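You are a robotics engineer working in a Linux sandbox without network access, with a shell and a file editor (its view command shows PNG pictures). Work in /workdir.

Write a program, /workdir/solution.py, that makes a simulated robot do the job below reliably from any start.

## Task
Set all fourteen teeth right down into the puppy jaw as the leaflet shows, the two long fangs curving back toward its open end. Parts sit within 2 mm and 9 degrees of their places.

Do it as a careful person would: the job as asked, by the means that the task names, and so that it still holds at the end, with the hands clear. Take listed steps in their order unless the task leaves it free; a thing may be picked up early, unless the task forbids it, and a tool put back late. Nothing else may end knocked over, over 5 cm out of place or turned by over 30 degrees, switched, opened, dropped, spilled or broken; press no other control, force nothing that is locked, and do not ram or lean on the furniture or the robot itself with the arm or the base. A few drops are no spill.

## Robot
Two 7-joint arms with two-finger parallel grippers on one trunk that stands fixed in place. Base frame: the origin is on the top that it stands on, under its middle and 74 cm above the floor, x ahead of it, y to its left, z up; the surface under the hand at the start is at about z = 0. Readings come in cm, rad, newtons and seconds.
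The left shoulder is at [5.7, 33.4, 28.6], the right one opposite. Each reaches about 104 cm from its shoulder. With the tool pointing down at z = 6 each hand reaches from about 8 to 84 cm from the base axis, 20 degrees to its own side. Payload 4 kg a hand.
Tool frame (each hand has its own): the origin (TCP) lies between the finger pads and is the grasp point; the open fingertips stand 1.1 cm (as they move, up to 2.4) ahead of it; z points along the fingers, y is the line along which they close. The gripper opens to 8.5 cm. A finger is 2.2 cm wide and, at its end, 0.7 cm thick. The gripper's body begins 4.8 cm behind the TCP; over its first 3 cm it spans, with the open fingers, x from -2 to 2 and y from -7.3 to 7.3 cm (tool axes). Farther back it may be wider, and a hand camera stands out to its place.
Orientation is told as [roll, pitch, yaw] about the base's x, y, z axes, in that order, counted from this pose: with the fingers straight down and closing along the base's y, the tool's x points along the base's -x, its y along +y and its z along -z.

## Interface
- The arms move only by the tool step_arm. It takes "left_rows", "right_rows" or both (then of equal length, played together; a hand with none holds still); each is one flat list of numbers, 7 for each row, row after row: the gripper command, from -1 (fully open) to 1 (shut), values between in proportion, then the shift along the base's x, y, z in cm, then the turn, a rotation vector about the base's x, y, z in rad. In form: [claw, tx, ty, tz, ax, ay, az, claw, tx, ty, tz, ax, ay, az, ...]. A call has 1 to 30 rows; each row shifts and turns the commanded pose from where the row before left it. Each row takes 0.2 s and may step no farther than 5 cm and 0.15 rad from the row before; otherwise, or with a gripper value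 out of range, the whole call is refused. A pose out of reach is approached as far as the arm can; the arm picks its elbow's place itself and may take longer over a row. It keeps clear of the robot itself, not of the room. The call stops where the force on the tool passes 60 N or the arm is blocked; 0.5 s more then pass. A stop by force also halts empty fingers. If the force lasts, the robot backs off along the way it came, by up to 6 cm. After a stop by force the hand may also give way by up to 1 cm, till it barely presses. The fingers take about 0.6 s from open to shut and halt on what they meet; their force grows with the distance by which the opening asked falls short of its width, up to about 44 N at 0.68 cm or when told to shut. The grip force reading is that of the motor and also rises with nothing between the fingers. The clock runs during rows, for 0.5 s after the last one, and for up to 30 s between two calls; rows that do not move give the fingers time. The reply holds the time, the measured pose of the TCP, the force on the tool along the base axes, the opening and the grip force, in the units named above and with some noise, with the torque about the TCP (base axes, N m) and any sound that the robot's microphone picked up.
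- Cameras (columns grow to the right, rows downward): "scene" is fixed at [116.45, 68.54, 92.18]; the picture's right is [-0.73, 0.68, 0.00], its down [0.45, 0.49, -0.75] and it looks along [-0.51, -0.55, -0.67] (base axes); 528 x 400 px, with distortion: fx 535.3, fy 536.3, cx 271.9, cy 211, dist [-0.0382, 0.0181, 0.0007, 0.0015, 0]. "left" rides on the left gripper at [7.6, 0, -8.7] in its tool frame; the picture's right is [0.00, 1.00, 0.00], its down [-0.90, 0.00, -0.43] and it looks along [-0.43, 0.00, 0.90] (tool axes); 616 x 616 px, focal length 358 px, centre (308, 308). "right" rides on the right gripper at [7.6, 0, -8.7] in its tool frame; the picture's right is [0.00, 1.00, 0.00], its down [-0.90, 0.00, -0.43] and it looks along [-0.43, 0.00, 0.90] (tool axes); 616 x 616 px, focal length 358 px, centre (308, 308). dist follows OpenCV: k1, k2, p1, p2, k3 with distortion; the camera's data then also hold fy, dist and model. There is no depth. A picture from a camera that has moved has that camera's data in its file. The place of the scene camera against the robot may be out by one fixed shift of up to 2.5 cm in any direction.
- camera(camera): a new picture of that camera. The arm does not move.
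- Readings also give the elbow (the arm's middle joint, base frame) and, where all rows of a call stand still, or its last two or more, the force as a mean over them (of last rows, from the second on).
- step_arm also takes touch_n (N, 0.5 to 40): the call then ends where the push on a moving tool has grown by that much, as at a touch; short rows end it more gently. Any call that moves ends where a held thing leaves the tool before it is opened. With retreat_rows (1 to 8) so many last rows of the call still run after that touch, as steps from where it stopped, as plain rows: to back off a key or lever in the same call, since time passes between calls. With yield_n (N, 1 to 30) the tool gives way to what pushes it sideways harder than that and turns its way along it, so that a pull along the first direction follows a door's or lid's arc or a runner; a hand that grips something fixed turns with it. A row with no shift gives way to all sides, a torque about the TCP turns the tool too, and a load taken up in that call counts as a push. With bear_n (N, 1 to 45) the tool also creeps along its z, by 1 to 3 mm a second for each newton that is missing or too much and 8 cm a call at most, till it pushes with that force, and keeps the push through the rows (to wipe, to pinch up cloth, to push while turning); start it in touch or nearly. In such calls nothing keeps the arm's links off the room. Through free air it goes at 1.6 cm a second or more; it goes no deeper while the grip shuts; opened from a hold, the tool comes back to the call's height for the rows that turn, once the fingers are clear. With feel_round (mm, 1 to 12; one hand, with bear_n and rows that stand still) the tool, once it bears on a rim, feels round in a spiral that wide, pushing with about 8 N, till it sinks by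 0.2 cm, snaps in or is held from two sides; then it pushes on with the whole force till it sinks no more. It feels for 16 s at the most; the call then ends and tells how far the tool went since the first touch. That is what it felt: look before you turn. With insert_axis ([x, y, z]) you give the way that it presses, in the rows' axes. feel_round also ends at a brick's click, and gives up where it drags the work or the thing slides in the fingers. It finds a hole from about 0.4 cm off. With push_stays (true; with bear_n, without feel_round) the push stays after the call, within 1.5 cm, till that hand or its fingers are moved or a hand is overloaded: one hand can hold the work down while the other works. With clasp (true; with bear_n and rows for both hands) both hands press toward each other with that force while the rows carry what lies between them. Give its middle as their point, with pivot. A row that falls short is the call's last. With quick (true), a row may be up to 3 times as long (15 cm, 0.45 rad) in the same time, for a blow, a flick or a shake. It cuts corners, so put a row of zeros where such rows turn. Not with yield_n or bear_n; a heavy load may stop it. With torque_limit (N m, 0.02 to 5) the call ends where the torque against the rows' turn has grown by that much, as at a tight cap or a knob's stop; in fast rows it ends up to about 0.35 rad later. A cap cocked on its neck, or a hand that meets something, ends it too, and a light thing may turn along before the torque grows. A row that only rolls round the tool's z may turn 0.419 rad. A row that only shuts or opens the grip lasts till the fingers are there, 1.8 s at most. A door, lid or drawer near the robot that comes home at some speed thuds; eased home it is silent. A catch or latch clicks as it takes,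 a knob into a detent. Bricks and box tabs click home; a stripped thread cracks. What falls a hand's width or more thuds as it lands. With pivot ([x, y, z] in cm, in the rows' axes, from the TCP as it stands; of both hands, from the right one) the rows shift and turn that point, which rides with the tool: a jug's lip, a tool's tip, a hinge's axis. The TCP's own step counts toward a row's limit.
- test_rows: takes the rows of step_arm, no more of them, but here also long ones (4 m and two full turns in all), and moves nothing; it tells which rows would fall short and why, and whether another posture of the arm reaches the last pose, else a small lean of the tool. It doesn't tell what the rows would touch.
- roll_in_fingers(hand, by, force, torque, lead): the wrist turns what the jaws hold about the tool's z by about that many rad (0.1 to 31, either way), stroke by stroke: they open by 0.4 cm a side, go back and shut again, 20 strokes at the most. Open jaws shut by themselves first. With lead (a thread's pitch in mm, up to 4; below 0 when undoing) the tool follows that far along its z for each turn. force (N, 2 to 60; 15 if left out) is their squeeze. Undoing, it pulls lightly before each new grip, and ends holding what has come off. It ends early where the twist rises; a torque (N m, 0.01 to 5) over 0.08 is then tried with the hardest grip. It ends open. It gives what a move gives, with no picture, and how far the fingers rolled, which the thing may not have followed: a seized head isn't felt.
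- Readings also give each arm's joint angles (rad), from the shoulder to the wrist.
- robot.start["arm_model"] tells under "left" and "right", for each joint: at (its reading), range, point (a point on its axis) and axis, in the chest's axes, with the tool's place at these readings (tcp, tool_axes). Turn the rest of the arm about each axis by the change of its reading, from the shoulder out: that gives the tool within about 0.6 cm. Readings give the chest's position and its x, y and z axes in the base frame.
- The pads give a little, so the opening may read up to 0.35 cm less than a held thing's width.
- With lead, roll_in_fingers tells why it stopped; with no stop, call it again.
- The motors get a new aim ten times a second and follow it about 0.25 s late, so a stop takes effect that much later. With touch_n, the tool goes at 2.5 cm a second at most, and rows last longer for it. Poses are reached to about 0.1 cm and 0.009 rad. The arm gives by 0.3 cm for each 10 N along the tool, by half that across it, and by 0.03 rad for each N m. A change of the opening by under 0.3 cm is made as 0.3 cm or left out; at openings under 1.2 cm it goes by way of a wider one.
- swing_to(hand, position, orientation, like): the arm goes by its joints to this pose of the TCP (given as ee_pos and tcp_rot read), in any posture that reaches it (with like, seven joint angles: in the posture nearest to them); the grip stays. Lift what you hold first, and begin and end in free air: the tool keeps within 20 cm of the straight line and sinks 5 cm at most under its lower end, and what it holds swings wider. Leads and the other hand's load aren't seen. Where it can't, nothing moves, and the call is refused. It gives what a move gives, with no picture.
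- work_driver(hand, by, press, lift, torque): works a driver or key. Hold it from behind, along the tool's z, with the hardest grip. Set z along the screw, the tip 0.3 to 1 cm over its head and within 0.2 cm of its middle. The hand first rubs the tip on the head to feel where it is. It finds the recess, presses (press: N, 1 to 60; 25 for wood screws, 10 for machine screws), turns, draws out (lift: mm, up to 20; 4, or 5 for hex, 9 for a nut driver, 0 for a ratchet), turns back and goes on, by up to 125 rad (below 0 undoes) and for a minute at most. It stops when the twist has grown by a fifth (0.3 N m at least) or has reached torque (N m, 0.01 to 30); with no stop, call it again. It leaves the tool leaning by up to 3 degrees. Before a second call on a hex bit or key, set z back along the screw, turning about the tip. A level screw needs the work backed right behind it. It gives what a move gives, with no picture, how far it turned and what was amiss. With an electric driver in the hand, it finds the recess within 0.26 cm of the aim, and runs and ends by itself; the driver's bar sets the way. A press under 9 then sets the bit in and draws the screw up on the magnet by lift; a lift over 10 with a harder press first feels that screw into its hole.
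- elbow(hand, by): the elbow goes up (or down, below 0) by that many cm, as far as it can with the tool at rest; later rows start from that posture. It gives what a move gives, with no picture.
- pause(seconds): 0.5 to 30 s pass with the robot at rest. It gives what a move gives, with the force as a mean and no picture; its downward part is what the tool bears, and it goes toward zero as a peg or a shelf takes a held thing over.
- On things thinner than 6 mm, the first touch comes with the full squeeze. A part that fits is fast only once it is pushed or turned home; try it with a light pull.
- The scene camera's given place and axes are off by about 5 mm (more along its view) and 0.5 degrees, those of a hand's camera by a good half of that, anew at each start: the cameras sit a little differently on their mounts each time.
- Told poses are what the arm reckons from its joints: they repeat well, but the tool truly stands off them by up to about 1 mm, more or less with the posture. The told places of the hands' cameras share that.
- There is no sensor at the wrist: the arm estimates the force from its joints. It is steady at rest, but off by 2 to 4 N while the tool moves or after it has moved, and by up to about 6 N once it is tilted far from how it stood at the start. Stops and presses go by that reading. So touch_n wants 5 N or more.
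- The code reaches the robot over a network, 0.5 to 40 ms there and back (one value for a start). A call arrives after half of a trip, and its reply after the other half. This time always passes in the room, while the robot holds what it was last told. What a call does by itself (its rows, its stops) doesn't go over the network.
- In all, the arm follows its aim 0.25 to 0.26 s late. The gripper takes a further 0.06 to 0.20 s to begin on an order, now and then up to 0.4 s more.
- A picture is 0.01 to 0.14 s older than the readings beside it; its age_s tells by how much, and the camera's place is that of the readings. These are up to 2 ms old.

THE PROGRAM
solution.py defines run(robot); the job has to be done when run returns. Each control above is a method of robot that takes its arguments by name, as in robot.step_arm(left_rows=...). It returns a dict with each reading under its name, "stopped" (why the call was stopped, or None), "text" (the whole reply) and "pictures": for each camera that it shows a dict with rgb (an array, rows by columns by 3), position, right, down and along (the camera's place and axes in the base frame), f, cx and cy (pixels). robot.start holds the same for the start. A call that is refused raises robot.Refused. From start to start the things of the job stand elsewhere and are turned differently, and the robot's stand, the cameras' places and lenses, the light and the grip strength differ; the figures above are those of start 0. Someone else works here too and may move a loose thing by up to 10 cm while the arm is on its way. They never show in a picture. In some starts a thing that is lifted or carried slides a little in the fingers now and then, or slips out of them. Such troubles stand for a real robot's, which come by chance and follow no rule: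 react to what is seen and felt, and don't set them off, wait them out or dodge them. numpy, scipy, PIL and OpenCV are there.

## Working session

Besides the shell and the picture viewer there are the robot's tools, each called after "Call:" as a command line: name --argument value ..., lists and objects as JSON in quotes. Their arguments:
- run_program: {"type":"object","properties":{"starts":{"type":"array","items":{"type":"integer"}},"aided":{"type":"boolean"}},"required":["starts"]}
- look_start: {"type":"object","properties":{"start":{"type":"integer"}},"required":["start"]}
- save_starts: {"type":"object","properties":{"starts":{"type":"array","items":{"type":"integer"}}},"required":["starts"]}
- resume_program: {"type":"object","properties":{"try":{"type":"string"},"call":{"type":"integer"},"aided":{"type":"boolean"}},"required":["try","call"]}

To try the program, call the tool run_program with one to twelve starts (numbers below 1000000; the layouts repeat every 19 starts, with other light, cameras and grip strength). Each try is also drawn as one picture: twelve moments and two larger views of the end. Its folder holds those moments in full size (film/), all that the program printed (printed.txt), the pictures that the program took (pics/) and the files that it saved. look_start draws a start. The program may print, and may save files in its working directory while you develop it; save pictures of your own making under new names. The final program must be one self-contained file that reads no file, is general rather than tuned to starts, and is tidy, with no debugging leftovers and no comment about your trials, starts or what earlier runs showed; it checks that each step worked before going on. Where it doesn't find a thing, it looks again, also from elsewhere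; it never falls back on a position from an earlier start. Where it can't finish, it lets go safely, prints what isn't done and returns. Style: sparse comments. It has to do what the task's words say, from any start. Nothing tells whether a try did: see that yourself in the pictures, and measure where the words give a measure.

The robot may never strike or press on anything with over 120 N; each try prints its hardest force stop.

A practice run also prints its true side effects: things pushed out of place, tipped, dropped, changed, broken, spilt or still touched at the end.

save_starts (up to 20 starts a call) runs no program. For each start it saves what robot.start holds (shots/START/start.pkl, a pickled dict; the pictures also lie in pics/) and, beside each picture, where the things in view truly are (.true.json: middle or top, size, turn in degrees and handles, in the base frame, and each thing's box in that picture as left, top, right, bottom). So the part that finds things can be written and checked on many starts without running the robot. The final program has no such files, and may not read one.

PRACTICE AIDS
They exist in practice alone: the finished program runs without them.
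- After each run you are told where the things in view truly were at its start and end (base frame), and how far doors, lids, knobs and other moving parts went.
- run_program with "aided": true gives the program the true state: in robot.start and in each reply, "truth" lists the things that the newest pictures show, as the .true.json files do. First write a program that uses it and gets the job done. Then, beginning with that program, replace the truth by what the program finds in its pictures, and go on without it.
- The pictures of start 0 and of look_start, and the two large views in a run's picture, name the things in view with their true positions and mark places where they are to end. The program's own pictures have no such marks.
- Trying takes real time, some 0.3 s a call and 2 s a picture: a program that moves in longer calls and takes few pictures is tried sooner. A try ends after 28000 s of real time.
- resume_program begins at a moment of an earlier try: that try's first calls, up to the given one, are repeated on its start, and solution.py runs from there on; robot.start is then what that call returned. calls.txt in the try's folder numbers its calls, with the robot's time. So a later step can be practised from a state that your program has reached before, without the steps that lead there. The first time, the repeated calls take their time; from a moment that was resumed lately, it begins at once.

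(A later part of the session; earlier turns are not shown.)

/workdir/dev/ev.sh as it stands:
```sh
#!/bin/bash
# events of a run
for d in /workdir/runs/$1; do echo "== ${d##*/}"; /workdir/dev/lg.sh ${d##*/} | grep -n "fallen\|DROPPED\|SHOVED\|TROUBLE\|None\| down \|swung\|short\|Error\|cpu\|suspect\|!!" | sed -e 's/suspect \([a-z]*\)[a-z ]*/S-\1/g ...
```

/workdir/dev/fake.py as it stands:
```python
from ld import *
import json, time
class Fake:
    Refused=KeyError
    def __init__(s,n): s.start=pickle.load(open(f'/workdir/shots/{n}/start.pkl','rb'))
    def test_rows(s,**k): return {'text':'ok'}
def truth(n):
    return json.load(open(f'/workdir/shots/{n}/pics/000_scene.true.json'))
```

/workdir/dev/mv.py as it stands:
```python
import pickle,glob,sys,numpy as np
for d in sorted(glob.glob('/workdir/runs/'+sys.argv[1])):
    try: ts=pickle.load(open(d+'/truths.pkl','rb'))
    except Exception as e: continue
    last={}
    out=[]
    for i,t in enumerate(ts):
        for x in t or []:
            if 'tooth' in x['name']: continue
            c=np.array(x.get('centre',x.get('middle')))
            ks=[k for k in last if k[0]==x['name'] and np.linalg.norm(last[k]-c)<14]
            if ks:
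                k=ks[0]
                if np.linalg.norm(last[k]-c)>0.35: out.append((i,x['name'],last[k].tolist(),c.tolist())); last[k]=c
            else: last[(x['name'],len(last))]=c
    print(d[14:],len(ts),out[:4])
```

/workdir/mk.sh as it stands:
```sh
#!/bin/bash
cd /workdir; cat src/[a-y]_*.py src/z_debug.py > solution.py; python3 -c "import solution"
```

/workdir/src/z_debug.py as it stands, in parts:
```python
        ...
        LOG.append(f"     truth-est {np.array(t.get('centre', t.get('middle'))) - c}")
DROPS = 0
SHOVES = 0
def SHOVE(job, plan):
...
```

```bash
cd /workdir && dev/ev.sh '020_*' 30 | cut -c1-220; python3 dev/mv.py '020_*'; cat dev/lg.sh; grep -c elbow runs/020_*/log.txt; tail -3 runs/020_start44/log.txt | cut -c1-300
```

```text
== 020_start25
11:right hand would fall short: row 10, 11, 12, 13, 14 (row 10: the arm would meet the robot's body; short by 2.7 cm and 0.0 rad; another posture of t
12:right hand would fall short: row 6, 7, 8, 9, 10, 11, 12, 13, 14, 15 (row 6: the arm would meet the robot's body; short by 0.4 cm and 0.0 rad; anoth
13:right hand would fall short: row 10, 11, 12, 13, 14, 15 (row 10: the arm would meet the robot's body; short by 2.6 cm and 0.017 rad; another postur
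94:right hand would fall short: row 6, 7, 8, 9, 10, 11, 12, 13, 14, 15 (row 6: the arm would meet the other arm; short by 3.1 cm and 0.035 rad; anothe
95:right hand would fall short: row 6, 7, 8, 9, 10, 11, 12, 13, 14, 15, 16 (row 6: the arm would meet the other arm; short by 2.4 cm and 0.035 rad; an
138:cpu 23 s, 61 views
== 020_start43
132:cpu 17 s, 57 views
== 020_start44
15:right hand would fall short: row 6, 7, 8, 9, 10, 11, 12, 13, 14, 15 (row 6: the arm would meet the other arm; short by 0.4 cm and 0.0 rad; another 
16:right hand would fall short: row 6, 7, 8, 9, 10, 11, 12, 13, 14, 15 (row 6: the arm would meet the robot's body; short by 0.5 cm and 0.0 rad; anoth
17:right hand would fall short: row 6, 7, 8, 9, 10, 11, 12, 13, 14, 15 (row 6: the arm would meet the robot's body; short by 0.3 cm and 0.017 rad; ano
105:right hand would fall short: row 6, 7, 8, 9, 10, 11, 12, 13, 14, 15 (row 6: the arm would meet the other arm; short by 3.2 cm and 0.052 rad; anoth
106:right hand would fall short: row 6, 7, 8, 9, 10, 11, 12, 13, 14, 15, 16 (row 6: the arm would meet the other arm; short by 2.6 cm and 0.052 rad; a
149:v69 fallen large  [51.59 9.07 3.74] [-0.05 0.11 0.99] -2.30 0.22
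150:cpu 26 s, 70 views
020_start25 61 []
020_start43 57 []
020_start44 70 []
#!/bin/bash
# compact log: lg.sh RUNDIR
sed -e 's/\[view \([0-9]*\)\]/v\1/g' -e 's/  */ /g' /workdir/runs/$1/log.txt | grep -v "^tray\|^v[0-9]*$"
runs/020_start25/log.txt:0
runs/020_start43/log.txt:0
runs/020_start44/log.txt:3
[view 68]
[view 69]  fallen large cheek tooth [51.59  9.07  3.74] [-0.05  0.11  0.99] -2.30 0.22
cpu 26 s, 70 views
```

```bash
cd /workdir && sed -i 's/^DROPS = 0$/DROPS = 0.25/; s/^SHOVES = 0$/SHOVES = 0.12/' src/z_debug.py && ./mk.sh && grep -n "^DROPS\|^SHOVES" solution.py
```

```text
1832:DROPS = 0.25
1833:SHOVES = 0.12
```

```bash
cd /workdir && dev/lg.sh 020_start44 | tail -32 | cut -c1-260
```

```text
 truth-est [0.2 0.03 0.06] jaw 5 of 2 + 9 [38.7 4.35 4.38] -23.59
 in [-0.01 0.02 -0.01] [-0.4 0.3 4.3] 1.88
v59 jaw 9 of 1 + 12 [38.69 4.34 4.38] -23.52
 seated -0.09 0.92 0.42
fang right -5.60 [21.63 32.3 5.38 0.01 -0.01 0.79] [30.89 0.43 7.08 -0. 0. -1.98] 498.30
v60 tooth [21.66 32.36 0.69] [-0.01 0. -0. ] 135.27 0.99
 grip 1.88 1.83 [0.6 0.1 0.4]
v61 held 1.88 [-0.12 -0.12 -0.01] [ 0.56 -0.56 -0.2 ] 0.41
 truth-est [ 0.19 -0.03 0.06] jaw 11 of 1 + 11 [38.67 4.38 4.35] -23.34
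 in [-0. 0.01 -0. ] [ 0.4 -0.3 4.1] 1.85
v62 jaw 10 of 0 + 12 [38.7 4.38 4.34] -23.33
 seated -0.05 0.97 0.32
v66 jaw 13 of 0 + 13 [38.69 4.39 4.39] -23.45
 jaw 9 of 0 + 13 [38.73 4.37 4.32] -23.57
 jaw 11 of 0 + 14 [38.73 4.34 4.36] -23.58
 jaw 8 of 0 + 10 [38.72 4.38 4.39] -23.36
 socket large cheek tooth -6.80 4 0 0.79 0.03 0.98
 socket large cheek tooth 6.80 4 0 0.62 -0.03 1.00
 socket medium cheek tooth -6.10 4 0 0.79 -0.02 0.95
 socket medium cheek tooth 6.10 4 0 0.75 -0.02 1.00
 socket small cheek tooth -5.50 4 0 0.84 0.07 0.99
 socket small cheek tooth 5.50 4 0 0.88 0.05 1.00
 socket incisor -3.90 4 0 0.86 -0.01 0.87
 socket incisor 3.90 4 0 0.82 -0.03 0.67
 socket incisor -2.34 4 0 0.83 -0.01 0.95
 socket incisor 2.34 4 0 0.88 -0.02 0.93
 socket incisor -0.78 4 0 0.83 0.00 0.95
 socket incisor 0.78 4 0 0.85 0.01 0.91
 socket fang -5.60 4 0 0.79 -0.00 0.39
 socket fang 5.60 4 0 0.85 -0.04 0.74
v69 fallen large cheek tooth [51.59 9.07 3.74] [-0.05 0.11 0.99] -2.30 0.22
cpu 26 s, 70 views
```

Call:
run_program --starts '[11,5,2,21]' --aided true

```text
start 11: the program ran to its end; ended at 1151 s after 723 calls; force stops 0; side effects: none; picture: runs/021_start11/film.png
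truly, at the start (base frame, cm): puppy jaw middle [53.9, 6.2, 2.2], turned -84.0 degrees; incisor tooth middle [48.8, -23.7, 2.6], turned 95.0 degrees; incisor tooth middle [40.2, -12.5, 2.6], turned 95.0 degrees; incisor tooth middle [55.7, -17.0, 2.6], turned 95.0 degrees; canine tooth middle [40.6, -18.5, 4.1], turned 95.0 degrees; small cheek tooth middle [56.3, -23.0, 2.6], turned 95.0 degrees; medium cheek tooth middle [47.7, -11.8, 2.8], turned 95.0 degrees; large cheek tooth middle [48.3, -17.7, 2.9], turned 95.0 degrees; incisor tooth middle [57.4, 30.4, 2.6], turned 109.0 degrees; incisor tooth middle [48.4, 33.7, 2.6], turned 109.0 degrees; incisor tooth middle [39.3, 37.0, 2.6], turned 109.0 degrees; canine tooth middle [53.4, 41.7, 4.1], turned 109.0 degrees; small cheek tooth middle [43.2, 25.6, 2.6], turned 109.0 degrees; medium cheek tooth middle [55.5, 36.1, 2.8], turned 109.0 degrees; large cheek tooth middle [46.4, 39.4, 2.9], turned 109.0 degrees; puppy jaw parts tray middle [48.4, 33.7, 0.8], turned 109.0 degrees
truly, at the end (base frame, cm): puppy jaw middle [53.9, 6.2, 2.2], turned -84.0 degrees; incisor tooth middle [44.2, 4.4, 4.7], turned 96.0 degrees; incisor tooth middle [45.3, 1.5, 4.7], turned 96.0 degrees; incisor tooth middle [44.6, 2.9, 4.7], turned 96.0 degrees; canine tooth middle [48.1, 0.1, 5.8], turned -84.0 degrees; small cheek tooth middle [52.5, 0.6, 4.7], turned 96.0 degrees; medium cheek tooth middle [56.5, 0.3, 4.9], turned 95.0 degrees; large cheek tooth middle [61.5, 0.1, 5.0], turned 96.0 degrees; incisor tooth middle [44.0, 6.0, 4.7], turned 95.0 degrees; incisor tooth middle [44.1, 7.6, 4.7], turned 95.0 degrees; incisor tooth middle [44.5, 9.3, 4.7], turned 96.0 degrees; canine tooth middle [47.0, 11.2, 5.8], turned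 -85.0 degrees; small cheek tooth middle [51.4, 11.5, 4.7], turned 95.0 degrees; medium cheek tooth middle [55.3, 12.4, 4.9], turned 95.0 degrees; large cheek tooth middle [60.1, 13.7, 5.0], turned 96.0 degrees; teal t-shirt middle [46.6, -54.6, 4.6], its own corners (two of the hem, then the upper outer ends) [[50.9, -44.8, 0.2], [49.0, -48.0, 0.1], [42.6, -45.0, 3.0], [44.1, -45.0, 0.4]], the middle of its top edge [44.5, -60.5, 7.9], 13% lying open

start 5: the program ran to its end; ended at 1323 s after 1020 calls; force stops 0; side effects: none; picture: runs/021_start5/film.png
truly, at the start (base frame, cm): puppy jaw middle [60.7, 27.1, 2.2], turned 46.0 degrees; incisor tooth middle [37.8, 5.1, 2.6], turned 35.0 degrees; incisor tooth middle [43.2, 18.1, 2.6], turned 35.0 degrees; incisor tooth middle [47.0, 2.4, 2.6], turned 35.0 degrees; canine tooth middle [38.2, 14.8, 4.1], turned 35.0 degrees; small cheek tooth middle [42.1, -1.0, 2.6], turned 35.0 degrees; medium cheek tooth middle [47.5, 12.0, 2.8], turned 35.0 degrees; large cheek tooth middle [42.6, 8.5, 2.9], turned 35.0 degrees; incisor tooth middle [77.7, 32.9, 2.6], turned 42.0 degrees; incisor tooth middle [77.1, 42.4, 2.6], turned 42.0 degrees; incisor tooth middle [76.5, 52.0, 2.6], turned 42.0 degrees; canine tooth middle [86.5, 41.0, 4.1], turned 42.0 degrees; small cheek tooth middle [67.6, 44.0, 2.6], turned 42.0 degrees; medium cheek tooth middle [82.2, 36.9, 2.8], turned 42.0 degrees; large cheek tooth middle [81.6, 46.5, 2.9], turned 42.0 degrees; puppy jaw leaflet middle [38.6, 49.5, 13.3], turned 40.0 degrees
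truly, at the end (base frame, cm): puppy jaw middle [60.7, 27.1, 2.2], turned 46.0 degrees; incisor tooth middle [66.0, 18.7, 4.7], turned 46.0 degrees; incisor tooth middle [47.0, 12.4, 2.1], turned -121.0 degrees; incisor tooth middle [64.5, 18.0, 4.7], turned 46.0 degrees; canine tooth middle [61.4, 18.6, 5.8], turned 46.0 degrees; small cheek tooth middle [58.3, 21.8, 4.7], turned 46.0 degrees; medium cheek tooth middle [55.0, 24.2, 4.9], turned 46.0 degrees; large cheek tooth middle [51.0, 27.0, 5.0], turned 46.0 degrees; incisor tooth middle [67.2, 19.7, 4.7], turned 46.0 degrees; incisor tooth middle [68.4, 20.8, 4.7], turned 45.0 degrees; incisor tooth middle [69.2, 22.1, 4.7], turned 46.0 degrees; canine tooth middle [69.2, 26.7, 5.8], turned 46.0 degrees; small cheek tooth middle [66.0, 29.7, 4.7], turned 46.0 degrees; medium cheek tooth middle [63.5, 32.9, 4.9], turned 47.0 degrees; large cheek tooth middle [60.5, 36.8, 5.0], turned 46.0 degrees; puppy jaw leaflet middle [38.6, 49.5, 13.3], turned 40.0 degrees
Gave up: no incisor within reach.
Not done: the incisor at (3.9, -9.2) cm of the jaw.

start 2: the program ran to its end; ended at 991 s after 642 calls; force stops 0; side effects: none; picture: runs/021_start2/film.png
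truly, at the start (base frame, cm): puppy jaw middle [43.2, 3.3, 2.2], turned 90.0 degrees; incisor tooth middle [46.4, -25.6, 2.6], turned 85.0 degrees; incisor tooth middle [39.9, -13.1, 2.6], turned 85.0 degrees; incisor tooth middle [54.3, -20.3, 2.6], turned 85.0 degrees; canine tooth middle [39.2, -19.0, 4.1], turned 85.0 degrees; small cheek tooth middle [53.8, -26.3, 2.6], turned 85.0 degrees; medium cheek tooth middle [47.4, -13.7, 2.8], turned 85.0 degrees; large cheek tooth middle [46.9, -19.7, 2.9], turned 85.0 degrees; incisor tooth middle [53.8, 29.7, 2.6], turned 93.0 degrees; incisor tooth middle [46.0, 35.3, 2.6], turned 93.0 degrees; incisor tooth middle [38.2, 40.9, 2.6], turned 93.0 degrees; canine tooth middle [53.0, 41.6, 4.1], turned 93.0 degrees; small cheek tooth middle [38.8, 28.9, 2.6], turned 93.0 degrees; medium cheek tooth middle [53.5, 35.6, 2.8], turned 93.0 degrees; large cheek tooth middle [45.7, 41.2, 2.9], turned 93.0 degrees; puppy jaw parts tray middle [46.9, -19.7, 0.8], turned 85.0 degrees
truly, at the end (base frame, cm): puppy jaw middle [43.2, 3.3, 2.2], turned 90.0 degrees; incisor tooth middle [53.1, 2.6, 4.7], turned 90.0 degrees; incisor tooth middle [52.3, -0.5, 4.7], turned 92.0 degrees; incisor tooth middle [52.9, 1.0, 4.7], turned 90.0 degrees; canine tooth middle [49.7, -2.3, 5.8], turned 90.0 degrees; small cheek tooth middle [45.3, -2.2, 4.7], turned 90.0 degrees; medium cheek tooth middle [41.3, -2.8, 4.9], turned 90.0 degrees; large cheek tooth middle [36.4, -3.5, 5.0], turned 90.0 degrees; incisor tooth middle [53.1, 4.1, 4.7], turned -90.0 degrees; incisor tooth middle [52.9, 5.7, 4.7], turned 90.0 degrees; incisor tooth middle [52.3, 7.2, 4.7], turned 91.0 degrees; canine tooth middle [49.7, 8.9, 5.8], turned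 90.0 degrees; small cheek tooth middle [45.2, 8.8, 4.7], turned 91.0 degrees; medium cheek tooth middle [41.2, 9.4, 4.9], turned 90.0 degrees; large cheek tooth middle [36.3, 10.1, 5.0], turned 90.0 degrees; teal t-shirt middle [46.6, -54.6, 4.6], its own corners (two of the hem, then the upper outer ends) [[50.9, -44.8, 0.2], [49.0, -48.0, 0.1], [42.6, -45.0, 3.0], [44.1, -45.0, 0.4]], the middle of its top edge [44.5, -60.5, 7.9], 13% lying open

start 21: the program ran to its end; ended at 3234 s after 1940 calls; force stops 1, the hardest at 72 N; side effects: jaw right incisor0 on the floor; picture: runs/021_start21/film.png
truly, at the start (base frame, cm): puppy jaw middle [43.2, 3.3, 2.2], turned 90.0 degrees; incisor tooth middle [46.4, -25.6, 2.6], turned 85.0 degrees; incisor tooth middle [39.9, -13.1, 2.6], turned 85.0 degrees; incisor tooth middle [54.3, -20.3, 2.6], turned 85.0 degrees; canine tooth middle [39.2, -19.0, 4.1], turned 85.0 degrees; small cheek tooth middle [53.8, -26.3, 2.6], turned 85.0 degrees; medium cheek tooth middle [47.4, -13.7, 2.8], turned 85.0 degrees; large cheek tooth middle [46.9, -19.7, 2.9], turned 85.0 degrees; incisor tooth middle [53.8, 29.7, 2.6], turned 93.0 degrees; incisor tooth middle [46.0, 35.3, 2.6], turned 93.0 degrees; incisor tooth middle [38.2, 40.9, 2.6], turned 93.0 degrees; canine tooth middle [53.0, 41.6, 4.1], turned 93.0 degrees; small cheek tooth middle [38.8, 28.9, 2.6], turned 93.0 degrees; medium cheek tooth middle [53.5, 35.6, 2.8], turned 93.0 degrees; large cheek tooth middle [45.7, 41.2, 2.9], turned 93.0 degrees; puppy jaw parts tray middle [46.0, 35.3, 0.8], turned 93.0 degrees
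truly, at the end (base frame, cm): puppy jaw middle [46.1, 8.5, 2.2], turned 100.0 degrees; incisor tooth middle [66.1, 15.7, 0.7], turned -58.0 degrees; incisor tooth middle [56.2, 7.0, 5.0], turned 137.0 degrees; incisor tooth middle [66.6, 13.2, 0.6], turned -119.0 degrees; canine tooth middle [53.4, 4.0, 5.8], turned 100.0 degrees; small cheek tooth middle [49.0, 3.4, 4.7], turned 100.0 degrees; medium cheek tooth middle [45.2, 2.2, 4.9], turned 100.0 degrees; large cheek tooth middle [40.5, 0.6, 5.0], turned 100.0 degrees; incisor tooth middle [52.9, 7.9, 2.0], turned 154.0 degrees; incisor tooth middle [54.4, 13.9, 4.7], turned 102.0 degrees; canine tooth middle [49.7, 11.2, 3.1], turned -104.0 degrees; small cheek tooth middle [47.1, 14.2, 4.7], turned 100.0 degrees; medium cheek tooth middle [43.1, 14.2, 4.9], turned 100.0 degrees; large cheek tooth middle [38.2, 14.0, 5.0], turned 100.0 degrees; teal t-shirt middle [46.6, -54.6, 4.6], its own corners (two of the hem, then the upper outer ends) [[50.9, -44.8, 0.2], [49.0, -48.0, 0.1], [42.6, -45.0, 3.0], [44.1, -45.0, 0.4]], the middle of its top edge [44.5, -60.5, 7.9], 13% lying open; puppy jaw parts tray middle [46.0, 35.3, 0.8], turned 93.0 degrees
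Gave up: no fang within reach.
Not done: the incisor at (-3.9, -9.2) cm of the jaw.
Not done: the incisor at (-2.34, -9.75) cm of the jaw.
Not done: the incisor at (2.34, -9.75) cm of the jaw.
Not done: the incisor at (-0.78, -10.0) cm of the jaw.
Not done: the incisor at (0.78, -10.0) cm of the jaw.
Not done: the fang at (5.6, -6.7) cm of the jaw.
```

```bash
cd /workdir && python3 dev/mv.py '021_*'; dev/ev.sh '021_start21' 150 | cut -c1-200
```

```text
021_start11 151 []
021_start2 127 []
021_start21 498 [(257, 'puppy jaw leaflet', [17.6, 0.3, 13.3], [16.3, 0.9, 13.3]), (338, 'puppy jaw leaflet', [16.3, 0.9, 13.3], [14.4, 0.6, 13.3]), (339, 'puppy jaw leaflet', [14.4, 0.6, 13.3], [16.4, -1.1, 13.3]), (347, 'puppy jaw leaflet', [16.4, -1.1, 13.3], [17.0, -0.2, 13.3])]
021_start5 211 []
== 021_start21
30:DROPPED medium  [52.21 33.33 12.95]
51:v36 S-medium[53.01 36.4 2.2 ]
52:v39 fallen medium  [53.46 37.89 2.32] [-0.99 -0. 0.15] 4.91 0.82
53:medium  left None [53.21 37.51 4.07 -0. -0. -2.14] [49.57 38.01 4.12 -0.01 0.01 -2.09] 261.00
55: grip 2.89 2.90 [ 1.6 -0.2 0.8] down [ 0. -0.06 -0.92] [-0.3 -0.4 0.6]
56:v43 fallen medium  [49.76 38.36 2.31] [-0.99 -0.01 0.15] 5.10 0.90
57:medium  left None [49.96 38.75 4.29 -0.45 0.25 -2.09] [48.68 28.18 4.39 0.49 -0.76 -2.57] 300.70
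61:  down [-0.01 -0.05 -0.88] [-1. 0.7 0.4]
62:swung left [-0.3 0.16 0.56 1.57 -0.09 1.44 1.77]
63:v48 fallen medium  [50.31 29.02 3.6 ] [ 0. -0. 1.] 2.25 0.96
97:SHOVED jaw 1.59 -4.51
143:DROPPED fang [ 42.54 -14.32 13.19]
145:left hand would fall short: row 3, 4, 5, 6, 7, 8, 9 (row 3: joint 1 at its end (1 is at the shoulder); short by 5.1 cm and 0.157 rad; another post
166:v89 S-fang[ 71.32 -12.63 0.6 ]
167:v92 fallen fang [ 73.18 -15.22 0.68] [ 0.12 0.25 -0.96] -4.87 0.11
168: S-fang[ 71.35 -16.86 0.6 ]
169:v95 fallen fang [ 71.9 -17.08 -0.47] [-0.09 -0.24 -0.97] -4.54 0.17
170: S-fang[70.95 -1.36 0.6 ]
171:v98 fallen fang [71.65 -2.95 -1.58] [-0.01 -0.26 -0.96] -3.09 0.23
172:v99 S-fang[48.12 62.6 0.6 ]
173:v102 fallen fang [44.01 59.97 3.64] [ 0.02 -0.14 0.99] -4.35 0.20
174: S-fang[30.47 63.64 0.6 ]
175:v105 fallen fang [30.97 62.26 3.18] [0.1 0. 1. ] -5.92 0.16
176: S-fang[25.22 65.98 0.6 ]
177:v108 fallen fang [22.48 62.36 3.12] [ 0.24 -0.06 0.97] -5.04 0.24
178:v109 S-fang[44.52 -9.96 2.2 ]
179:v112 fallen fang [46.45 -8.13 1.99] [-0.25 0.95 -0.17] 4.56 0.85
180: S-fang[ 72. -22.5 0.6] S-fang[ 74.97 -16.45 0.6 ]
181:fang right None [45.11 -8.78 4.07 -0.17 -0.19 -2.31] [ 49.13 -14.01 4.5 0.06 -0.31 -2.93] 855.80
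183: grip 1.82 1.88 [-1. 0.8 0.9] down [-0.04 0.03 -0.91] [0.9 0.2 1.3]
184:v116 fallen fang [ 51.07 -13.45 2.67] [-0.05 1. 0.02] 3.96 0.93
185:fang right None [ 50.17 -13.56 4.45 -0.05 -0.01 -2.93] [ 49.97 -13.78 4.54 0.02 -0.12 -2.98] 902.60
187: grip 1.82 1.88 [0.3 1.2 3.6] down [ 0.04 -0.06 -0.95] [0.2 1.4 0.8]
188:v120 fallen fang [ 51.28 -13.58 2.7 ] [0.03 1. 0.02] 3.50 0.94
189:fang right None [ 50.4 -13.77 4.48 0.02 0. -2.98] [ 49.8 -16.92 4.54 0.01 -0.12 -3.04] 945.90
191: grip 1.82 1.88 [ 0.8 -0.5 2.6] down [ 0.08 0.03 -0.81] [-0.5 0.9 2.5]
192:v124 fallen fang [ 51.15 -16.69 2.68] [0.03 1. 0.02] 3.78 0.96
193:fang right None [ 50.26 -16.84 4.46 0.03 0. -3.03] [ 49.79 -16.86 4.54 0.01 -0.12 -3.08] 988.30
195: grip 1.82 1.88 [0.8 1. 0.7] down [ 0.01 -0.02 -0.98] [0.6 1.2 1. ]
196:v128 fallen fang [ 51.14 -16.67 2.69] [-0.05 1. 0.02] 3.73 0.94
197:fang right None [ 50.23 -16.64 4.46 -0.05 -0. -3.09] [ 49.48 -22.79 4.54 0. -0.12 -3.14] 1030.10
199: grip 1.82 1.88 [-0.8 0.9 2.6] down [-0. -0.01 -0.91] [-0.7 0.4 2. ]
200:v132 fallen fang [ 50.75 -22.72 2.67] [0.03 1. 0.02] 3.90 0.92
204:DROPPED fang [48.26 10.11 13.43]
207:v142 fallen fang [ 50.74 -22.71 2.73] [0.03 1. 0.02] 3.90 0.95
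226:v147 S-fang[ 72.71 -23.41 0.6 ]
227:v150 fallen fang [ 68.74 -21.98 3.3 ] [0.12 0.05 0.99] -3.26 0.19
228: S-fang[47.94 21.83 0.6 ]
230:v153 fallen fang [46.58 18.07 3.49] [ 0.01 -0.01 1. ] -2.44 0.15
231: S-fang[ 73.14 -20.97 0.6 ]
232:v156 fallen fang [ 71.92 -22.11 0.37] [-0.14 -0.15 -0.98] -4.37 0.19
233:v157 S-fang[47.59 15.04 0.6 ]
234:v160 fallen fang [47.96 13.69 4.8 ] [-0.06 -0.06 1. ] -3.06 0.20
235: S-fang[71.05 6.02 0.6 ]
236:v163 fallen fang [71.72 2.91 -0.46] [-0.01 0.19 -0.98] -2.61 0.20
237: S-fang[72.65 5.1 0.6 ]
238:v164 S-fang[72.19 24.74 0.6 ]
239:v167 fallen fang [75.67 22.17 -0.64] [ 0.29 0.25 -0.92] -4.77 0.15
240: S-fang[71.18 38.79 0.6 ]
241:v170 fallen fang [72.02 37.66 0.83] [ 0.01 -0.24 -0.97] -4.48 0.23
242: S-fang[73.45 41.06 0.6 ]
243:v173 fallen fang [75.48 40.24 0.9 ] [ 0.23 0.24 -0.94] -4.47 0.16
244:v174 S-fang[47.47 21.04 0.6 ] S-fang[ 71.99 -32.51 0.6 ]
245:v177 fallen fang [ 69.6 -32.59 3.39] [-0.01 -0.05 1. ] -3.53 0.16
246: S-fang[ 72.9 -18.42 0.6 ]
247:v180 fallen fang [ 71.67 -20.43 0.52] [ 0. -0.24 -0.97] -5.12 0.25
248:v181 S-fang[71.34 -9.58 0.6 ]
249:v184 fallen fang [ 74.53 -11.85 0.99] [-0.18 0.18 -0.97] -5.34 0.09
250: S-fang[ 71.33 -14.04 0.6 ]
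251:v187 fallen fang [ 71.82 -15.1 -1.06] [-0.14 -0.2 -0.97] -4.05 0.19
252: S-fang[ 72.7 -16.49 0.6 ]
253:v188 S-fang[49.16 10.87 3.4 ]
254:v191 fallen fang [48.48 9.03 4.76] [0.65 0.76 0.06] 0.93 0.48
255: S-fang[71.22 -5.83 0.6 ]
256:v194 fallen fang [70.2 -3.31 3.45] [-0.07 -0.03 1. ] -3.52 0.19
257: S-fang[75.57 0.62 0.6 ]
258:v197 fallen fang [75.01 1.73 0.52] [-0.07 -0.37 -0.93] -4.46 0.16
259:v198 S-fang[48.54 10.65 4.2 ] S-fang[48.42 9.19 5. ]
261:v201 fallen fang [48.62 8.89 5.17] [ 0.9 0.43 -0.07] 3.11 0.51
262: S-fang[71.16 24.87 0.6 ]
263:v202 S-fang[ 71.31 -11.9 0.6 ]
264:v205 fallen fang [ 71.91 -13.77 -0.67] [ 0.04 -0.16 -0.99] -4.10 0.20
265: S-fang[ 71.49 -10.36 0.6 ] S-fang[ 72.34 -20.24 0.6 ]
266:fang right None [ 49.84 -22.76 4.51 0.03 0. -3.14] [ 49.48 -22.54 4.54 -0.01 -0.12 3.09] 1538.70
268: grip 1.82 1.88 [-0.9 1.4 2.2] down [-0. -0. -0.9] [0. 0.7 2.5]
269:v213 fallen fang [ 50.75 -22.53 2.69] [0.03 1. 0.02] 4.01 0.96
270:fang right None [ 49.85 -22.54 4.47 0.03 -0. 3.09] [ 49.32 -25.67 4.54 -0.01 -0.12 3.04] 1577.80
272: grip 1.82 1.88 [-0.1 2.6 1.6] down [ 0.04 -0.01 -0.94] [0.5 1.6 2.8]
273:v217 fallen fang [ 50.6 -25.74 2.68] [-0.05 1. 0.01] 3.98 0.94
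274:fang right None [ 49.72 -25.56 4.46 -0.05 0.01 3.04] [ 49.32 -25.61 4.54 -0.02 -0.12 2.98] 1619.70
276: grip 1.82 1.88 [-0.6 0.3 1.6] down [ 0.07 -0.03 -0.93] [-0.9 0.9 0.7]
277:v221 fallen fang [ 50.66 -25.76 2.67] [0.02 1. 0.02] 4.11 0.97
296:fang right None [ 49.76 -25.67 4.45 0.02 -0. 2.99] [ 41.84 -25.17 4.54 -0.02 -0.12 2.94] 1676.60
298: grip 1.82 1.88 [-0.1 1.5 1.3] down [ 0.01 0.01 -0.96] [-0.9 2. 0.8]
299:v229 fallen fang [ 43.09 -25.38 2.71] [0.05 1. 0.02] 4.40 0.93
300:fang right None [ 43.33 -25.51 4.3 0.19 0.74 2.97] [ 53.25 -22.73 5.31 -0.04 -0.78 3.09] 1713.40
304:  down [ 0.06 0.02 -0.97] [-0.9 0.9 0.3] elbow 4.47 [ 29.29 -19.7 60.99] [ 0.54 0.68 0.6 1.59 -0.43 1. -1.13] t: 1754.5 left_ee_pos: [33.05, 58.99
305:v234 fallen fang [ 54.69 -22.79 4.97] [-0. -0.01 1. ] 2.81 0.94
314:TROUBLE no fang within reach
334:v248 S-fang[48.57 15.92 0.6 ]
336:v251 fallen fang [46.81 14.16 3.05] [-0.07 -0.37 0.93] -2.51 0.21
337: S-fang[65.25 72.02 0.6 ]
338:v254 fallen fang [61.83 69.31 0.62] [ 0.03 -0.25 -0.97] -6.50 0.19
339: S-fang[20.1 -3.94 0.6 ]
341:v257 fallen fang [23.86 -2.1 4.05] [-0.06 -0.02 1. ] -2.07 0.33
342:v258 S-fang[71.26 23.84 0.6 ]
343:v261 fallen fang [71.89 23.57 -0.3 ] [ 0.05 -0.15 -0.99] -4.31 0.25
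344: S-fang[71.27 25.9 0.6 ]
345:v264 fallen fang [72.02 23.31 -0.72] [-0.04 -0.34 -0.94] -5.85 0.13
346: S-fang[71.92 18.81 0.6 ]
347:v267 fallen fang [69.78 16.01 3.67] [-0.11 -0.01 0.99] -5.09 0.18
348:v268 S-fang[72.07 -9.79 0.6 ]
349:v271 fallen fang [ 75.53 -12.15 0.86] [-0.4 -0.06 -0.92] -5.02 0.13
350: S-fang[72.35 -7.63 0.6 ]
351:v274 fallen fang [ 75.89 -10.27 0.33] [-0.34 -0.11 -0.94] -4.97 0.12
352: S-fang[ 71.64 -29.62 0.6 ]
353:v277 fallen fang [ 71.67 -26.96 -1.76] [ 0.08 -0.14 -0.99] -2.83 0.23
354:v278 S-fang[48.85 10.71 2.4 ]
356:v281 fallen fang [48.62 8.94 5.15] [ 0.92 -0.37 0.12] 1.94 0.50
357: S-fang[71.07 -1.64 0.6 ]
358:v284 fallen fang [70.18 0.12 3.35] [ 0.03 -0. 1. ] -3.34 0.22
359: S-fang[ 71.39 -16.87 0.6 ]
360:v287 fallen fang [ 71.93 -17.3 -0.06] [ 0.01 -0.24 -0.97] -4.26 0.16
361:v288 S-fang[48.5 10.72 4.2 ] S-fang[25.42 60.14 0.6 ]
362:v291 fallen fang [23.2 59.48 3.29] [-0.09 0.03 1. ] -3.39 0.18
363: S-fang[47.74 62.81 0.6 ]
364:v294 fallen fang [44.39 59.99 3.73] [ 0.08 -0.04 1. ] -4.46 0.17
365:v295 S-fang[ 72.22 -22.72 0.6 ]
366:v298 fallen fang [ 75.15 -23.65 0.83] [-0.41 -0.08 -0.91] -5.89 0.15
367: S-fang[ 75.26 -16.48 0.6 ]
368:v301 fallen fang [ 74.45 -18.59 0.59] [ 0.27 0.17 -0.95] -5.24 0.13
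369: S-fang[ 71.55 -13. 0.6 ]
370:v304 fallen fang [ 69.82 -14.71 3.46] [ 0. -0.03 1. ] -4.61 0.16
371:TROUBLE no fang within reach
391:v319 S-fang[48.5 11.47 2. ]
394:v322 fallen fang [48.37 8.95 4.88] [ 0.17 -0.98 0.05] -0.14 0.46
395: S-fang[47.21 12.68 2. ]
396:v323 S-fang[25.74 60.75 0.6 ]
397:v326 fallen fang [23.76 60.03 3.73] [ 0.04 -0.04 1. ] -3.42 0.19
398: S-fang[42.31 64.38 0.6 ]
399:v329 fallen fang [43.68 59.9 3.67] [ 0.02 -0.12 0.99] -3.90 0.17
400: S-fang[76.61 34.55 0.6 ]
401:v332 fallen fang [71.14 35.5 3.72] [0.01 0.07 1. ] -4.67 0.19
402:v334 S-fang[50.28 11.7 2. ] S-fang[51.72 11.95 2. ]
403:v337 fallen fang [48.58 8.99 5.14] [-0.45 0.89 0.11] 0.43 0.35
404: S-fang[15.27 -5.85 0.6 ]
405:!! stopped in row 18 (left hand): the force on the tool passed its limit at 72 N (the readings are from after the stop); the commanded pose is now
406:TROUBLE the left arm did not get there: stopped in row 18 (left hand): the force on the tool passed its limit at 72 N (the readings are from after
426:v350 S-fang[50.83 11.3 2. ]
428:v353 fallen fang [48.81 8.88 5.23] [ 0.99 -0.13 0.02] 3.44 0.70
```

View /workdir/runs/021_start21/film.png

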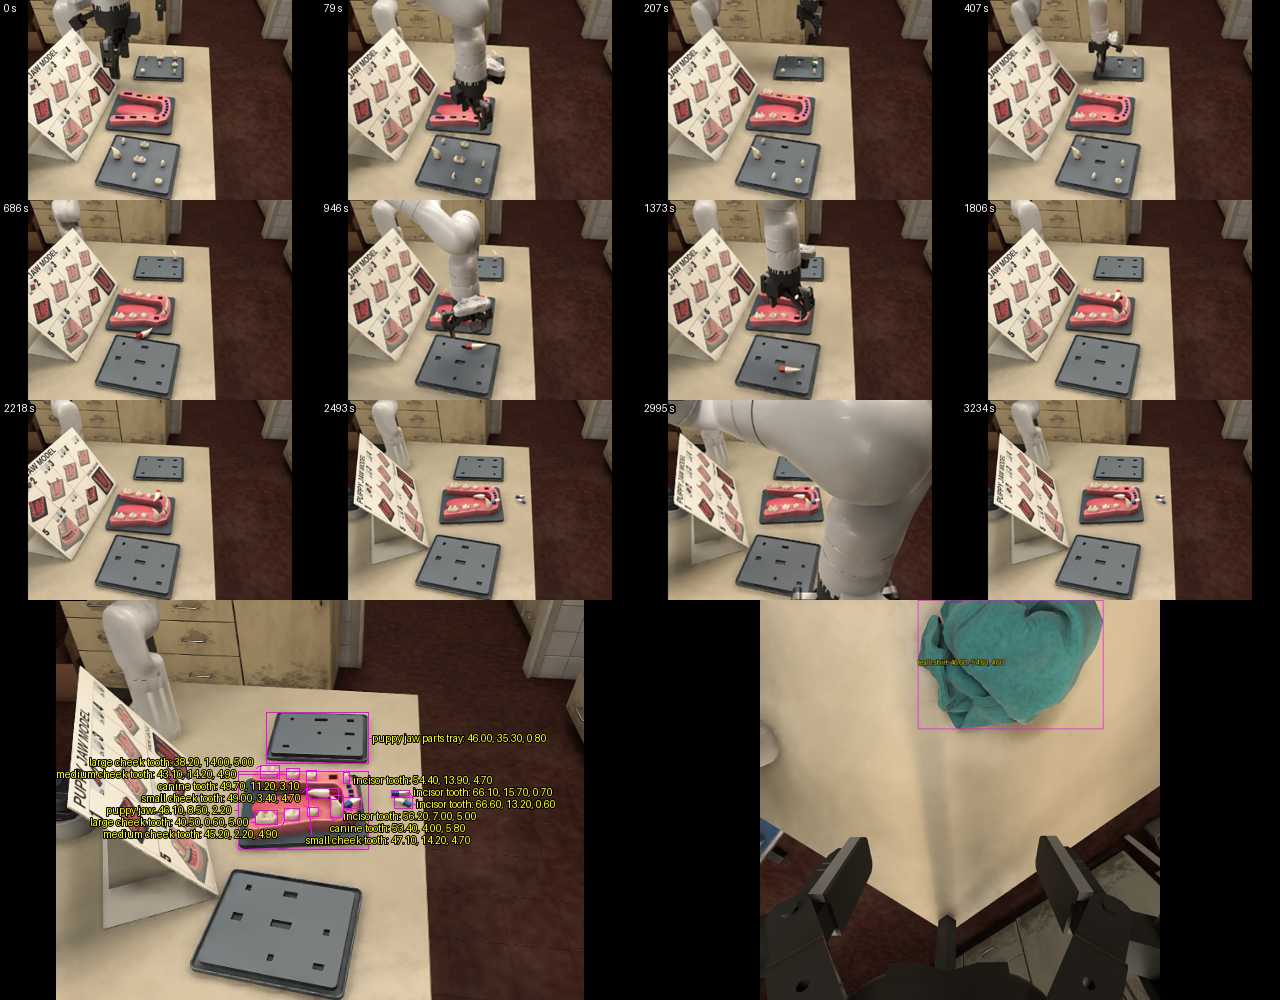

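```bash
cd /workdir && dev/ev.sh '021_start5' 90 | cut -c1-200; cat dev/p1.py
```

```text
== 021_start5
51:SHOVED jaw 9.48 4.15
54:!! None | heard: thud
55:DROPPED incisor [74.38 10.4 13. ]
77:v40 S-incisor[71.7 11.18 0.6 ]
78:v43 fallen incisor [71.65 11.1 1.91] [-0.01 -0.01 1. ] 0.62 0.86
82:DROPPED incisor [71.54 11.29 13.01]
103:v55 S-incisor[70.11 7.51 0.6 ]
104:v58 fallen incisor [70.42 6.69 0.59] [-0.01 1. -0.01] 2.88 0.94
105:left hand would fall short: row 6 (row 6: joint 4 at its end (1 is at the shoulder); short by 0.5 cm and 0.244 rad; another posture of the arm rea
106:left hand would fall short: row 6 (row 6: joint 4 at its end (1 is at the shoulder); short by 0.5 cm and 0.244 rad; another posture of the arm rea
107:left hand would fall short: row 6 (row 6: joint 4 at its end (1 is at the shoulder); short by 0.5 cm and 0.244 rad; another posture of the arm rea
108:left hand would fall short: row 6 (row 6: joint 4 at its end (1 is at the shoulder); short by 0.5 cm and 0.244 rad; another posture of the arm rea
109:left hand would fall short: row 6 (row 6: joint 4 at its end (1 is at the shoulder); short by 0.5 cm and 0.244 rad; another posture of the arm rea
110:left hand would fall short: row 6 (row 6: joint 4 at its end (1 is at the shoulder); short by 0.5 cm and 0.244 rad; another posture of the arm rea
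111:left hand would fall short: row 6 (row 6: joint 4 at its end (1 is at the shoulder); short by 0.5 cm and 0.244 rad; another posture of the arm rea
112:left hand would fall short: row 6 (row 6: joint 4 at its end (1 is at the shoulder); short by 0.5 cm and 0.244 rad; another posture of the arm rea
113:left hand would fall short: row 6 (row 6: joint 4 at its end (1 is at the shoulder); short by 0.5 cm and 0.244 rad; another posture of the arm rea
114:left hand would fall short: row 6 (row 6: joint 4 at its end (1 is at the shoulder); short by 0.5 cm and 0.244 rad; another posture of the arm rea
115:left hand would fall short: row 6 (row 6: joint 4 at its end (1 is at the shoulder); short by 0.5 cm and 0.244 rad; another posture of the arm rea
116:left hand would fall short: row 6 (row 6: joint 4 at its end (1 is at the shoulder); short by 0.5 cm and 0.244 rad; another posture of the arm rea
117:left hand would fall short: row 6 (row 6: joint 4 at its end (1 is at the shoulder); short by 0.5 cm and 0.244 rad; another posture of the arm rea
118:left hand would fall short: row 6 (row 6: joint 4 at its end (1 is at the shoulder); short by 0.5 cm and 0.244 rad; another posture of the arm rea
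119:left hand would fall short: row 6 (row 6: joint 4 at its end (1 is at the shoulder); short by 0.5 cm and 0.244 rad; another posture of the arm rea
120:left hand would fall short: row 6 (row 6: joint 4 at its end (1 is at the shoulder); short by 0.5 cm and 0.244 rad; another posture of the arm rea
121:left hand would fall short: row 6 (row 6: joint 4 at its end (1 is at the shoulder); short by 0.5 cm and 0.244 rad; another posture of the arm rea
122:left hand would fall short: row 6 (row 6: joint 4 at its end (1 is at the shoulder); short by 0.5 cm and 0.244 rad; another posture of the arm rea
123:left hand would fall short: row 6 (row 6: joint 4 at its end (1 is at the shoulder); short by 0.5 cm and 0.244 rad; another posture of the arm rea
124:left hand would fall short: row 6 (row 6: joint 4 at its end (1 is at the shoulder); short by 0.5 cm and 0.244 rad; another posture of the arm rea
125:left hand would fall short: row 6 (row 6: joint 4 at its end (1 is at the shoulder); short by 0.5 cm and 0.244 rad; another posture of the arm rea
126:left hand would fall short: row 6 (row 6: joint 4 at its end (1 is at the shoulder); short by 0.5 cm and 0.244 rad; another posture of the arm rea
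127:left hand would fall short: row 6 (row 6: joint 4 at its end (1 is at the shoulder); short by 0.5 cm and 0.244 rad; another posture of the arm rea
128:left hand would fall short: row 6 (row 6: joint 4 at its end (1 is at the shoulder); short by 0.5 cm and 0.244 rad; another posture of the arm rea
129:left hand would fall short: row 6 (row 6: joint 4 at its end (1 is at the shoulder); short by 0.5 cm and 0.244 rad; another posture of the arm rea
130:left hand would fall short: row 6 (row 6: joint 4 at its end (1 is at the shoulder); short by 0.5 cm and 0.244 rad; another posture of the arm rea
139:left hand would fall short: row 6 (row 6: joint 4 at its end (1 is at the shoulder); short by 1.2 cm and 0.087 rad; another posture of the arm rea
140:left hand would fall short: row 6 (row 6: joint 4 at its end (1 is at the shoulder); short by 1.2 cm and 0.087 rad; another posture of the arm rea
141:left hand would fall short: row 6 (row 6: joint 4 at its end (1 is at the shoulder); short by 1.2 cm and 0.087 rad; another posture of the arm rea
142:left hand would fall short: row 6 (row 6: joint 4 at its end (1 is at the shoulder); short by 1.2 cm and 0.087 rad; another posture of the arm rea
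143:left hand would fall short: row 6 (row 6: joint 4 at its end (1 is at the shoulder); short by 1.2 cm and 0.087 rad; another posture of the arm rea
144:left hand would fall short: row 6 (row 6: joint 4 at its end (1 is at the shoulder); short by 1.2 cm and 0.087 rad; another posture of the arm rea
145:left hand would fall short: row 6 (row 6: joint 4 at its end (1 is at the shoulder); short by 1.2 cm and 0.087 rad; another posture of the arm rea
146:left hand would fall short: row 6 (row 6: joint 4 at its end (1 is at the shoulder); short by 1.2 cm and 0.087 rad; another posture of the arm rea
147:left hand would fall short: row 6 (row 6: joint 4 at its end (1 is at the shoulder); short by 1.2 cm and 0.087 rad; another posture of the arm rea
148:left hand would fall short: row 6 (row 6: joint 4 at its end (1 is at the shoulder); short by 1.2 cm and 0.087 rad; another posture of the arm rea
149:left hand would fall short: row 6 (row 6: joint 4 at its end (1 is at the shoulder); short by 1.2 cm and 0.087 rad; another posture of the arm rea
150:left hand would fall short: row 6 (row 6: joint 4 at its end (1 is at the shoulder); short by 1.2 cm and 0.087 rad; another posture of the arm rea
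151:left hand would fall short: row 6 (row 6: joint 4 at its end (1 is at the shoulder); short by 1.2 cm and 0.087 rad; another posture of the arm rea
152:left hand would fall short: row 6 (row 6: joint 4 at its end (1 is at the shoulder); short by 1.2 cm and 0.087 rad; another posture of the arm rea
153:left hand would fall short: row 6 (row 6: joint 4 at its end (1 is at the shoulder); short by 1.2 cm and 0.087 rad; another posture of the arm rea
154:left hand would fall short: row 6 (row 6: joint 4 at its end (1 is at the shoulder); short by 1.2 cm and 0.087 rad; another posture of the arm rea
155:left hand would fall short: row 6 (row 6: joint 4 at its end (1 is at the shoulder); short by 1.2 cm and 0.087 rad; another posture of the arm rea
156:left hand would fall short: row 6 (row 6: joint 4 at its end (1 is at the shoulder); short by 1.2 cm and 0.087 rad; another posture of the arm rea
157:left hand would fall short: row 6 (row 6: joint 4 at its end (1 is at the shoulder); short by 1.2 cm and 0.087 rad; another posture of the arm rea
158:left hand would fall short: row 6 (row 6: joint 4 at its end (1 is at the shoulder); short by 1.2 cm and 0.087 rad; another posture of the arm rea
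159:left hand would fall short: row 6 (row 6: joint 4 at its end (1 is at the shoulder); short by 1.2 cm and 0.087 rad; another posture of the arm rea
160:left hand would fall short: row 6 (row 6: joint 4 at its end (1 is at the shoulder); short by 1.2 cm and 0.087 rad; another posture of the arm rea
161:left hand would fall short: row 6 (row 6: joint 4 at its end (1 is at the shoulder); short by 1.2 cm and 0.087 rad; another posture of the arm rea
162:left hand would fall short: row 6 (row 6: joint 4 at its end (1 is at the shoulder); short by 1.2 cm and 0.087 rad; another posture of the arm rea
163:left hand would fall short: row 6 (row 6: joint 4 at its end (1 is at the shoulder); short by 1.2 cm and 0.087 rad; another posture of the arm rea
164:left hand would fall short: row 6 (row 6: joint 4 at its end (1 is at the shoulder); short by 1.2 cm and 0.087 rad; another posture of the arm rea
173:left hand would fall short: row 6 (row 6: joint 4 at its end (1 is at the shoulder); short by 1.3 cm and 0.087 rad; another posture of the arm rea
174:left hand would fall short: row 6 (row 6: joint 4 at its end (1 is at the shoulder); short by 1.3 cm and 0.087 rad; another posture of the arm rea
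175:left hand would fall short: row 6 (row 6: joint 4 at its end (1 is at the shoulder); short by 1.3 cm and 0.087 rad; another posture of the arm rea
176:left hand would fall short: row 6 (row 6: joint 4 at its end (1 is at the shoulder); short by 1.3 cm and 0.087 rad; another posture of the arm rea
177:left hand would fall short: row 6 (row 6: joint 4 at its end (1 is at the shoulder); short by 1.3 cm and 0.087 rad; another posture of the arm rea
178:left hand would fall short: row 6 (row 6: joint 4 at its end (1 is at the shoulder); short by 1.3 cm and 0.087 rad; another posture of the arm rea
179:left hand would fall short: row 6 (row 6: joint 4 at its end (1 is at the shoulder); short by 1.3 cm and 0.087 rad; another posture of the arm rea
180:left hand would fall short: row 6 (row 6: joint 4 at its end (1 is at the shoulder); short by 1.3 cm and 0.087 rad; another posture of the arm rea
181:left hand would fall short: row 6 (row 6: joint 4 at its end (1 is at the shoulder); short by 1.3 cm and 0.087 rad; another posture of the arm rea
182:left hand would fall short: row 6 (row 6: joint 4 at its end (1 is at the shoulder); short by 1.3 cm and 0.087 rad; another posture of the arm rea
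183:left hand would fall short: row 6 (row 6: joint 4 at its end (1 is at the shoulder); short by 1.3 cm and 0.087 rad; another posture of the arm rea
184:left hand would fall short: row 6 (row 6: joint 4 at its end (1 is at the shoulder); short by 1.3 cm and 0.087 rad; another posture of the arm rea
185:left hand would fall short: row 6 (row 6: joint 4 at its end (1 is at the shoulder); short by 1.3 cm and 0.087 rad; another posture of the arm rea
186:left hand would fall short: row 6 (row 6: joint 4 at its end (1 is at the shoulder); short by 1.3 cm and 0.087 rad; another posture of the arm rea
187:left hand would fall short: row 6 (row 6: joint 4 at its end (1 is at the shoulder); short by 1.3 cm and 0.087 rad; another posture of the arm rea
188:left hand would fall short: row 6 (row 6: joint 4 at its end (1 is at the shoulder); short by 1.3 cm and 0.087 rad; another posture of the arm rea
189:left hand would fall short: row 6 (row 6: joint 4 at its end (1 is at the shoulder); short by 1.3 cm and 0.087 rad; another posture of the arm rea
190:left hand would fall short: row 6 (row 6: joint 4 at its end (1 is at the shoulder); short by 1.3 cm and 0.087 rad; another posture of the arm rea
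191:left hand would fall short: row 6 (row 6: joint 4 at its end (1 is at the shoulder); short by 1.3 cm and 0.087 rad; another posture of the arm rea
192:left hand would fall short: row 6 (row 6: joint 4 at its end (1 is at the shoulder); short by 1.3 cm and 0.087 rad; another posture of the arm rea
193:left hand would fall short: row 6 (row 6: joint 4 at its end (1 is at the shoulder); short by 1.3 cm and 0.087 rad; another posture of the arm rea
194:left hand would fall short: row 6 (row 6: joint 4 at its end (1 is at the shoulder); short by 1.3 cm and 0.087 rad; another posture of the arm rea
195:left hand would fall short: row 6 (row 6: joint 4 at its end (1 is at the shoulder); short by 1.3 cm and 0.087 rad; another posture of the arm rea
196:left hand would fall short: row 6 (row 6: joint 4 at its end (1 is at the shoulder); short by 1.3 cm and 0.087 rad; another posture of the arm rea
197:left hand would fall short: row 6 (row 6: joint 4 at its end (1 is at the shoulder); short by 1.3 cm and 0.087 rad; another posture of the arm rea
198:left hand would fall short: row 6 (row 6: joint 4 at its end (1 is at the shoulder); short by 1.3 cm and 0.087 rad; another posture of the arm rea
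207:left hand would fall short: row 6 (row 6: joint 4 at its end (1 is at the shoulder); short by 1.4 cm and 0.105 rad; another posture of the arm rea
208:left hand would fall short: row 6 (row 6: joint 4 at its end (1 is at the shoulder); short by 1.4 cm and 0.105 rad; another posture of the arm rea
209:left hand would fall short: row 6 (row 6: joint 4 at its end (1 is at the shoulder); short by 1.4 cm and 0.105 rad; another posture of the arm rea
210:left hand would fall short: row 6 (row 6: joint 4 at its end (1 is at the shoulder); short by 1.4 cm and 0.105 rad; another posture of the arm rea
from fake import *
def setup(n, done, rng):
    T={}
    for c in ['scene','left','right']:
        for t in json.load(open(f'/workdir/shots/{n}/pics/000_{c}.true.json'))['things']: T[(t['name'],tuple(t['centre']))]=t
    T=list(T.values())
    job=Job(Fake(n)); b=job.bench
    J=[t for t in T if t['name']=='puppy jaw'][0]
    b.jaw=level(*J['centre'][:2],GUM_TOP,np.radians(J['yaw']))
    K={'large':LARGE,'mediu':MEDIUM,'small':SMALL,'incis':INCISOR,'canin':FANG}
    b.loose=[Tooth(K[t['name'][:5]],level(*t['centre'][:2],TRAY_FLOOR,np.radians(t['yaw']))) for t in T if 'tooth' in t['name']]
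    b.trays=[level(*t.pose[:2,3],1.5,heading(t.pose)) for t in b.loose if t.kind is LARGE]
    for a in b.arms:
        a.calibrated=norm(b.jaw[:2,3]-a.shoulder[:2])<68; a.parked=True
    order=[0,1,2,3,4,5,6,8,10,11,9,7,12,13]
    for k in order[:done]:
        s=SOCKETS[k]; b.filled[s]=np.eye(4); b.loose.remove([t for t in b.loose if t.kind is s.kind][0])
    s=SOCKETS[order[done]]
    ts=[t for t in b.loose if t.kind is s.kind]
    return job,ts[rng.integers(len(ts))],s
def fallen(b,tooth,s,rng):
    while True:
        a,c=tooth.pose[:2,3],apply(b.jaw,s.mouth)[:2]
        xy=a+(c-a)*rng.uniform(0,1)+rng.normal(0,4,2)
        stand=rng.random()<0.12
        pose=level(0,0,0,rng.uniform(0,6.3))@frame(turn=Y*(0 if stand else np.radians(rng.choice([82,90,105,118]))))@level(0,0,0,rng.choice([0,np.pi,0,np.pi,np.pi/2,-np.pi/2]))
        pose=shifted(pose,np.r_[xy,0]-apply(pose,Z*tooth.kind.top/2))
        p=apply(pose,tooth.kind.points); g=b.ground(p)
        if np.ptp(g)>0.3: continue
        t=Tooth(tooth.kind,shifted(pose,Z*(g-p[:,2]).max()),False)
        if min(cdist(t.points,o.points).min() for o in b.loose+b.seated if o is not tooth)>0.25: return t,g.max()
if __name__=='__main__':
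  rng=np.random.default_rng(int(sys.argv[1])); res=[]
  for i in range(int(sys.argv[2])):
    n=int(rng.integers(19)); done=int(rng.integers(14))
    job,tooth,s=setup(n,done,rng); b=job.bench
    t,g=fallen(b,tooth,s,rng); b.loose[b.loose.index(tooth)]=t
    t0=time.time(); path=''; first=t
    for k in range(4):
        plan=job.planner.choose([t],(0,1,2) if t.upright else (1,2))
        if plan is None: path+='X'; break
        if plan.socket: path+='0'; break
        stage=1 if plan.goal[2,2]>0.9 else 2; path+=str(stage)
        pose=plan.goal
        if stage==2:
            pose=shifted(on_tray(t.kind,flattened(pose),apply(pose,Z*t.kind.top/2)),-0.08*Z)
        t2=Tooth(t.kind,pose,False); b.loose[b.loose.index(t)]=t2; t=t2
    res.append(path)
    if 'X' in path or time.time()-t0>15 or len(path)>3: print(i,n,done,t.kind.name[:5],path,f'{time.time()-t0:.0f}s g={g:.1f}','jaw-frame',apply(inverse(b.jaw),first.middle)[:2],'axis',(inverse(b.jaw)@first.pose)[:3,2],'up',first.pose[2,:3],'tray',round(min(beyond(tr,TRAY,first.middle) for tr in b.trays),1),flush=True)
  import collections; print(collections.Counter(res))
```

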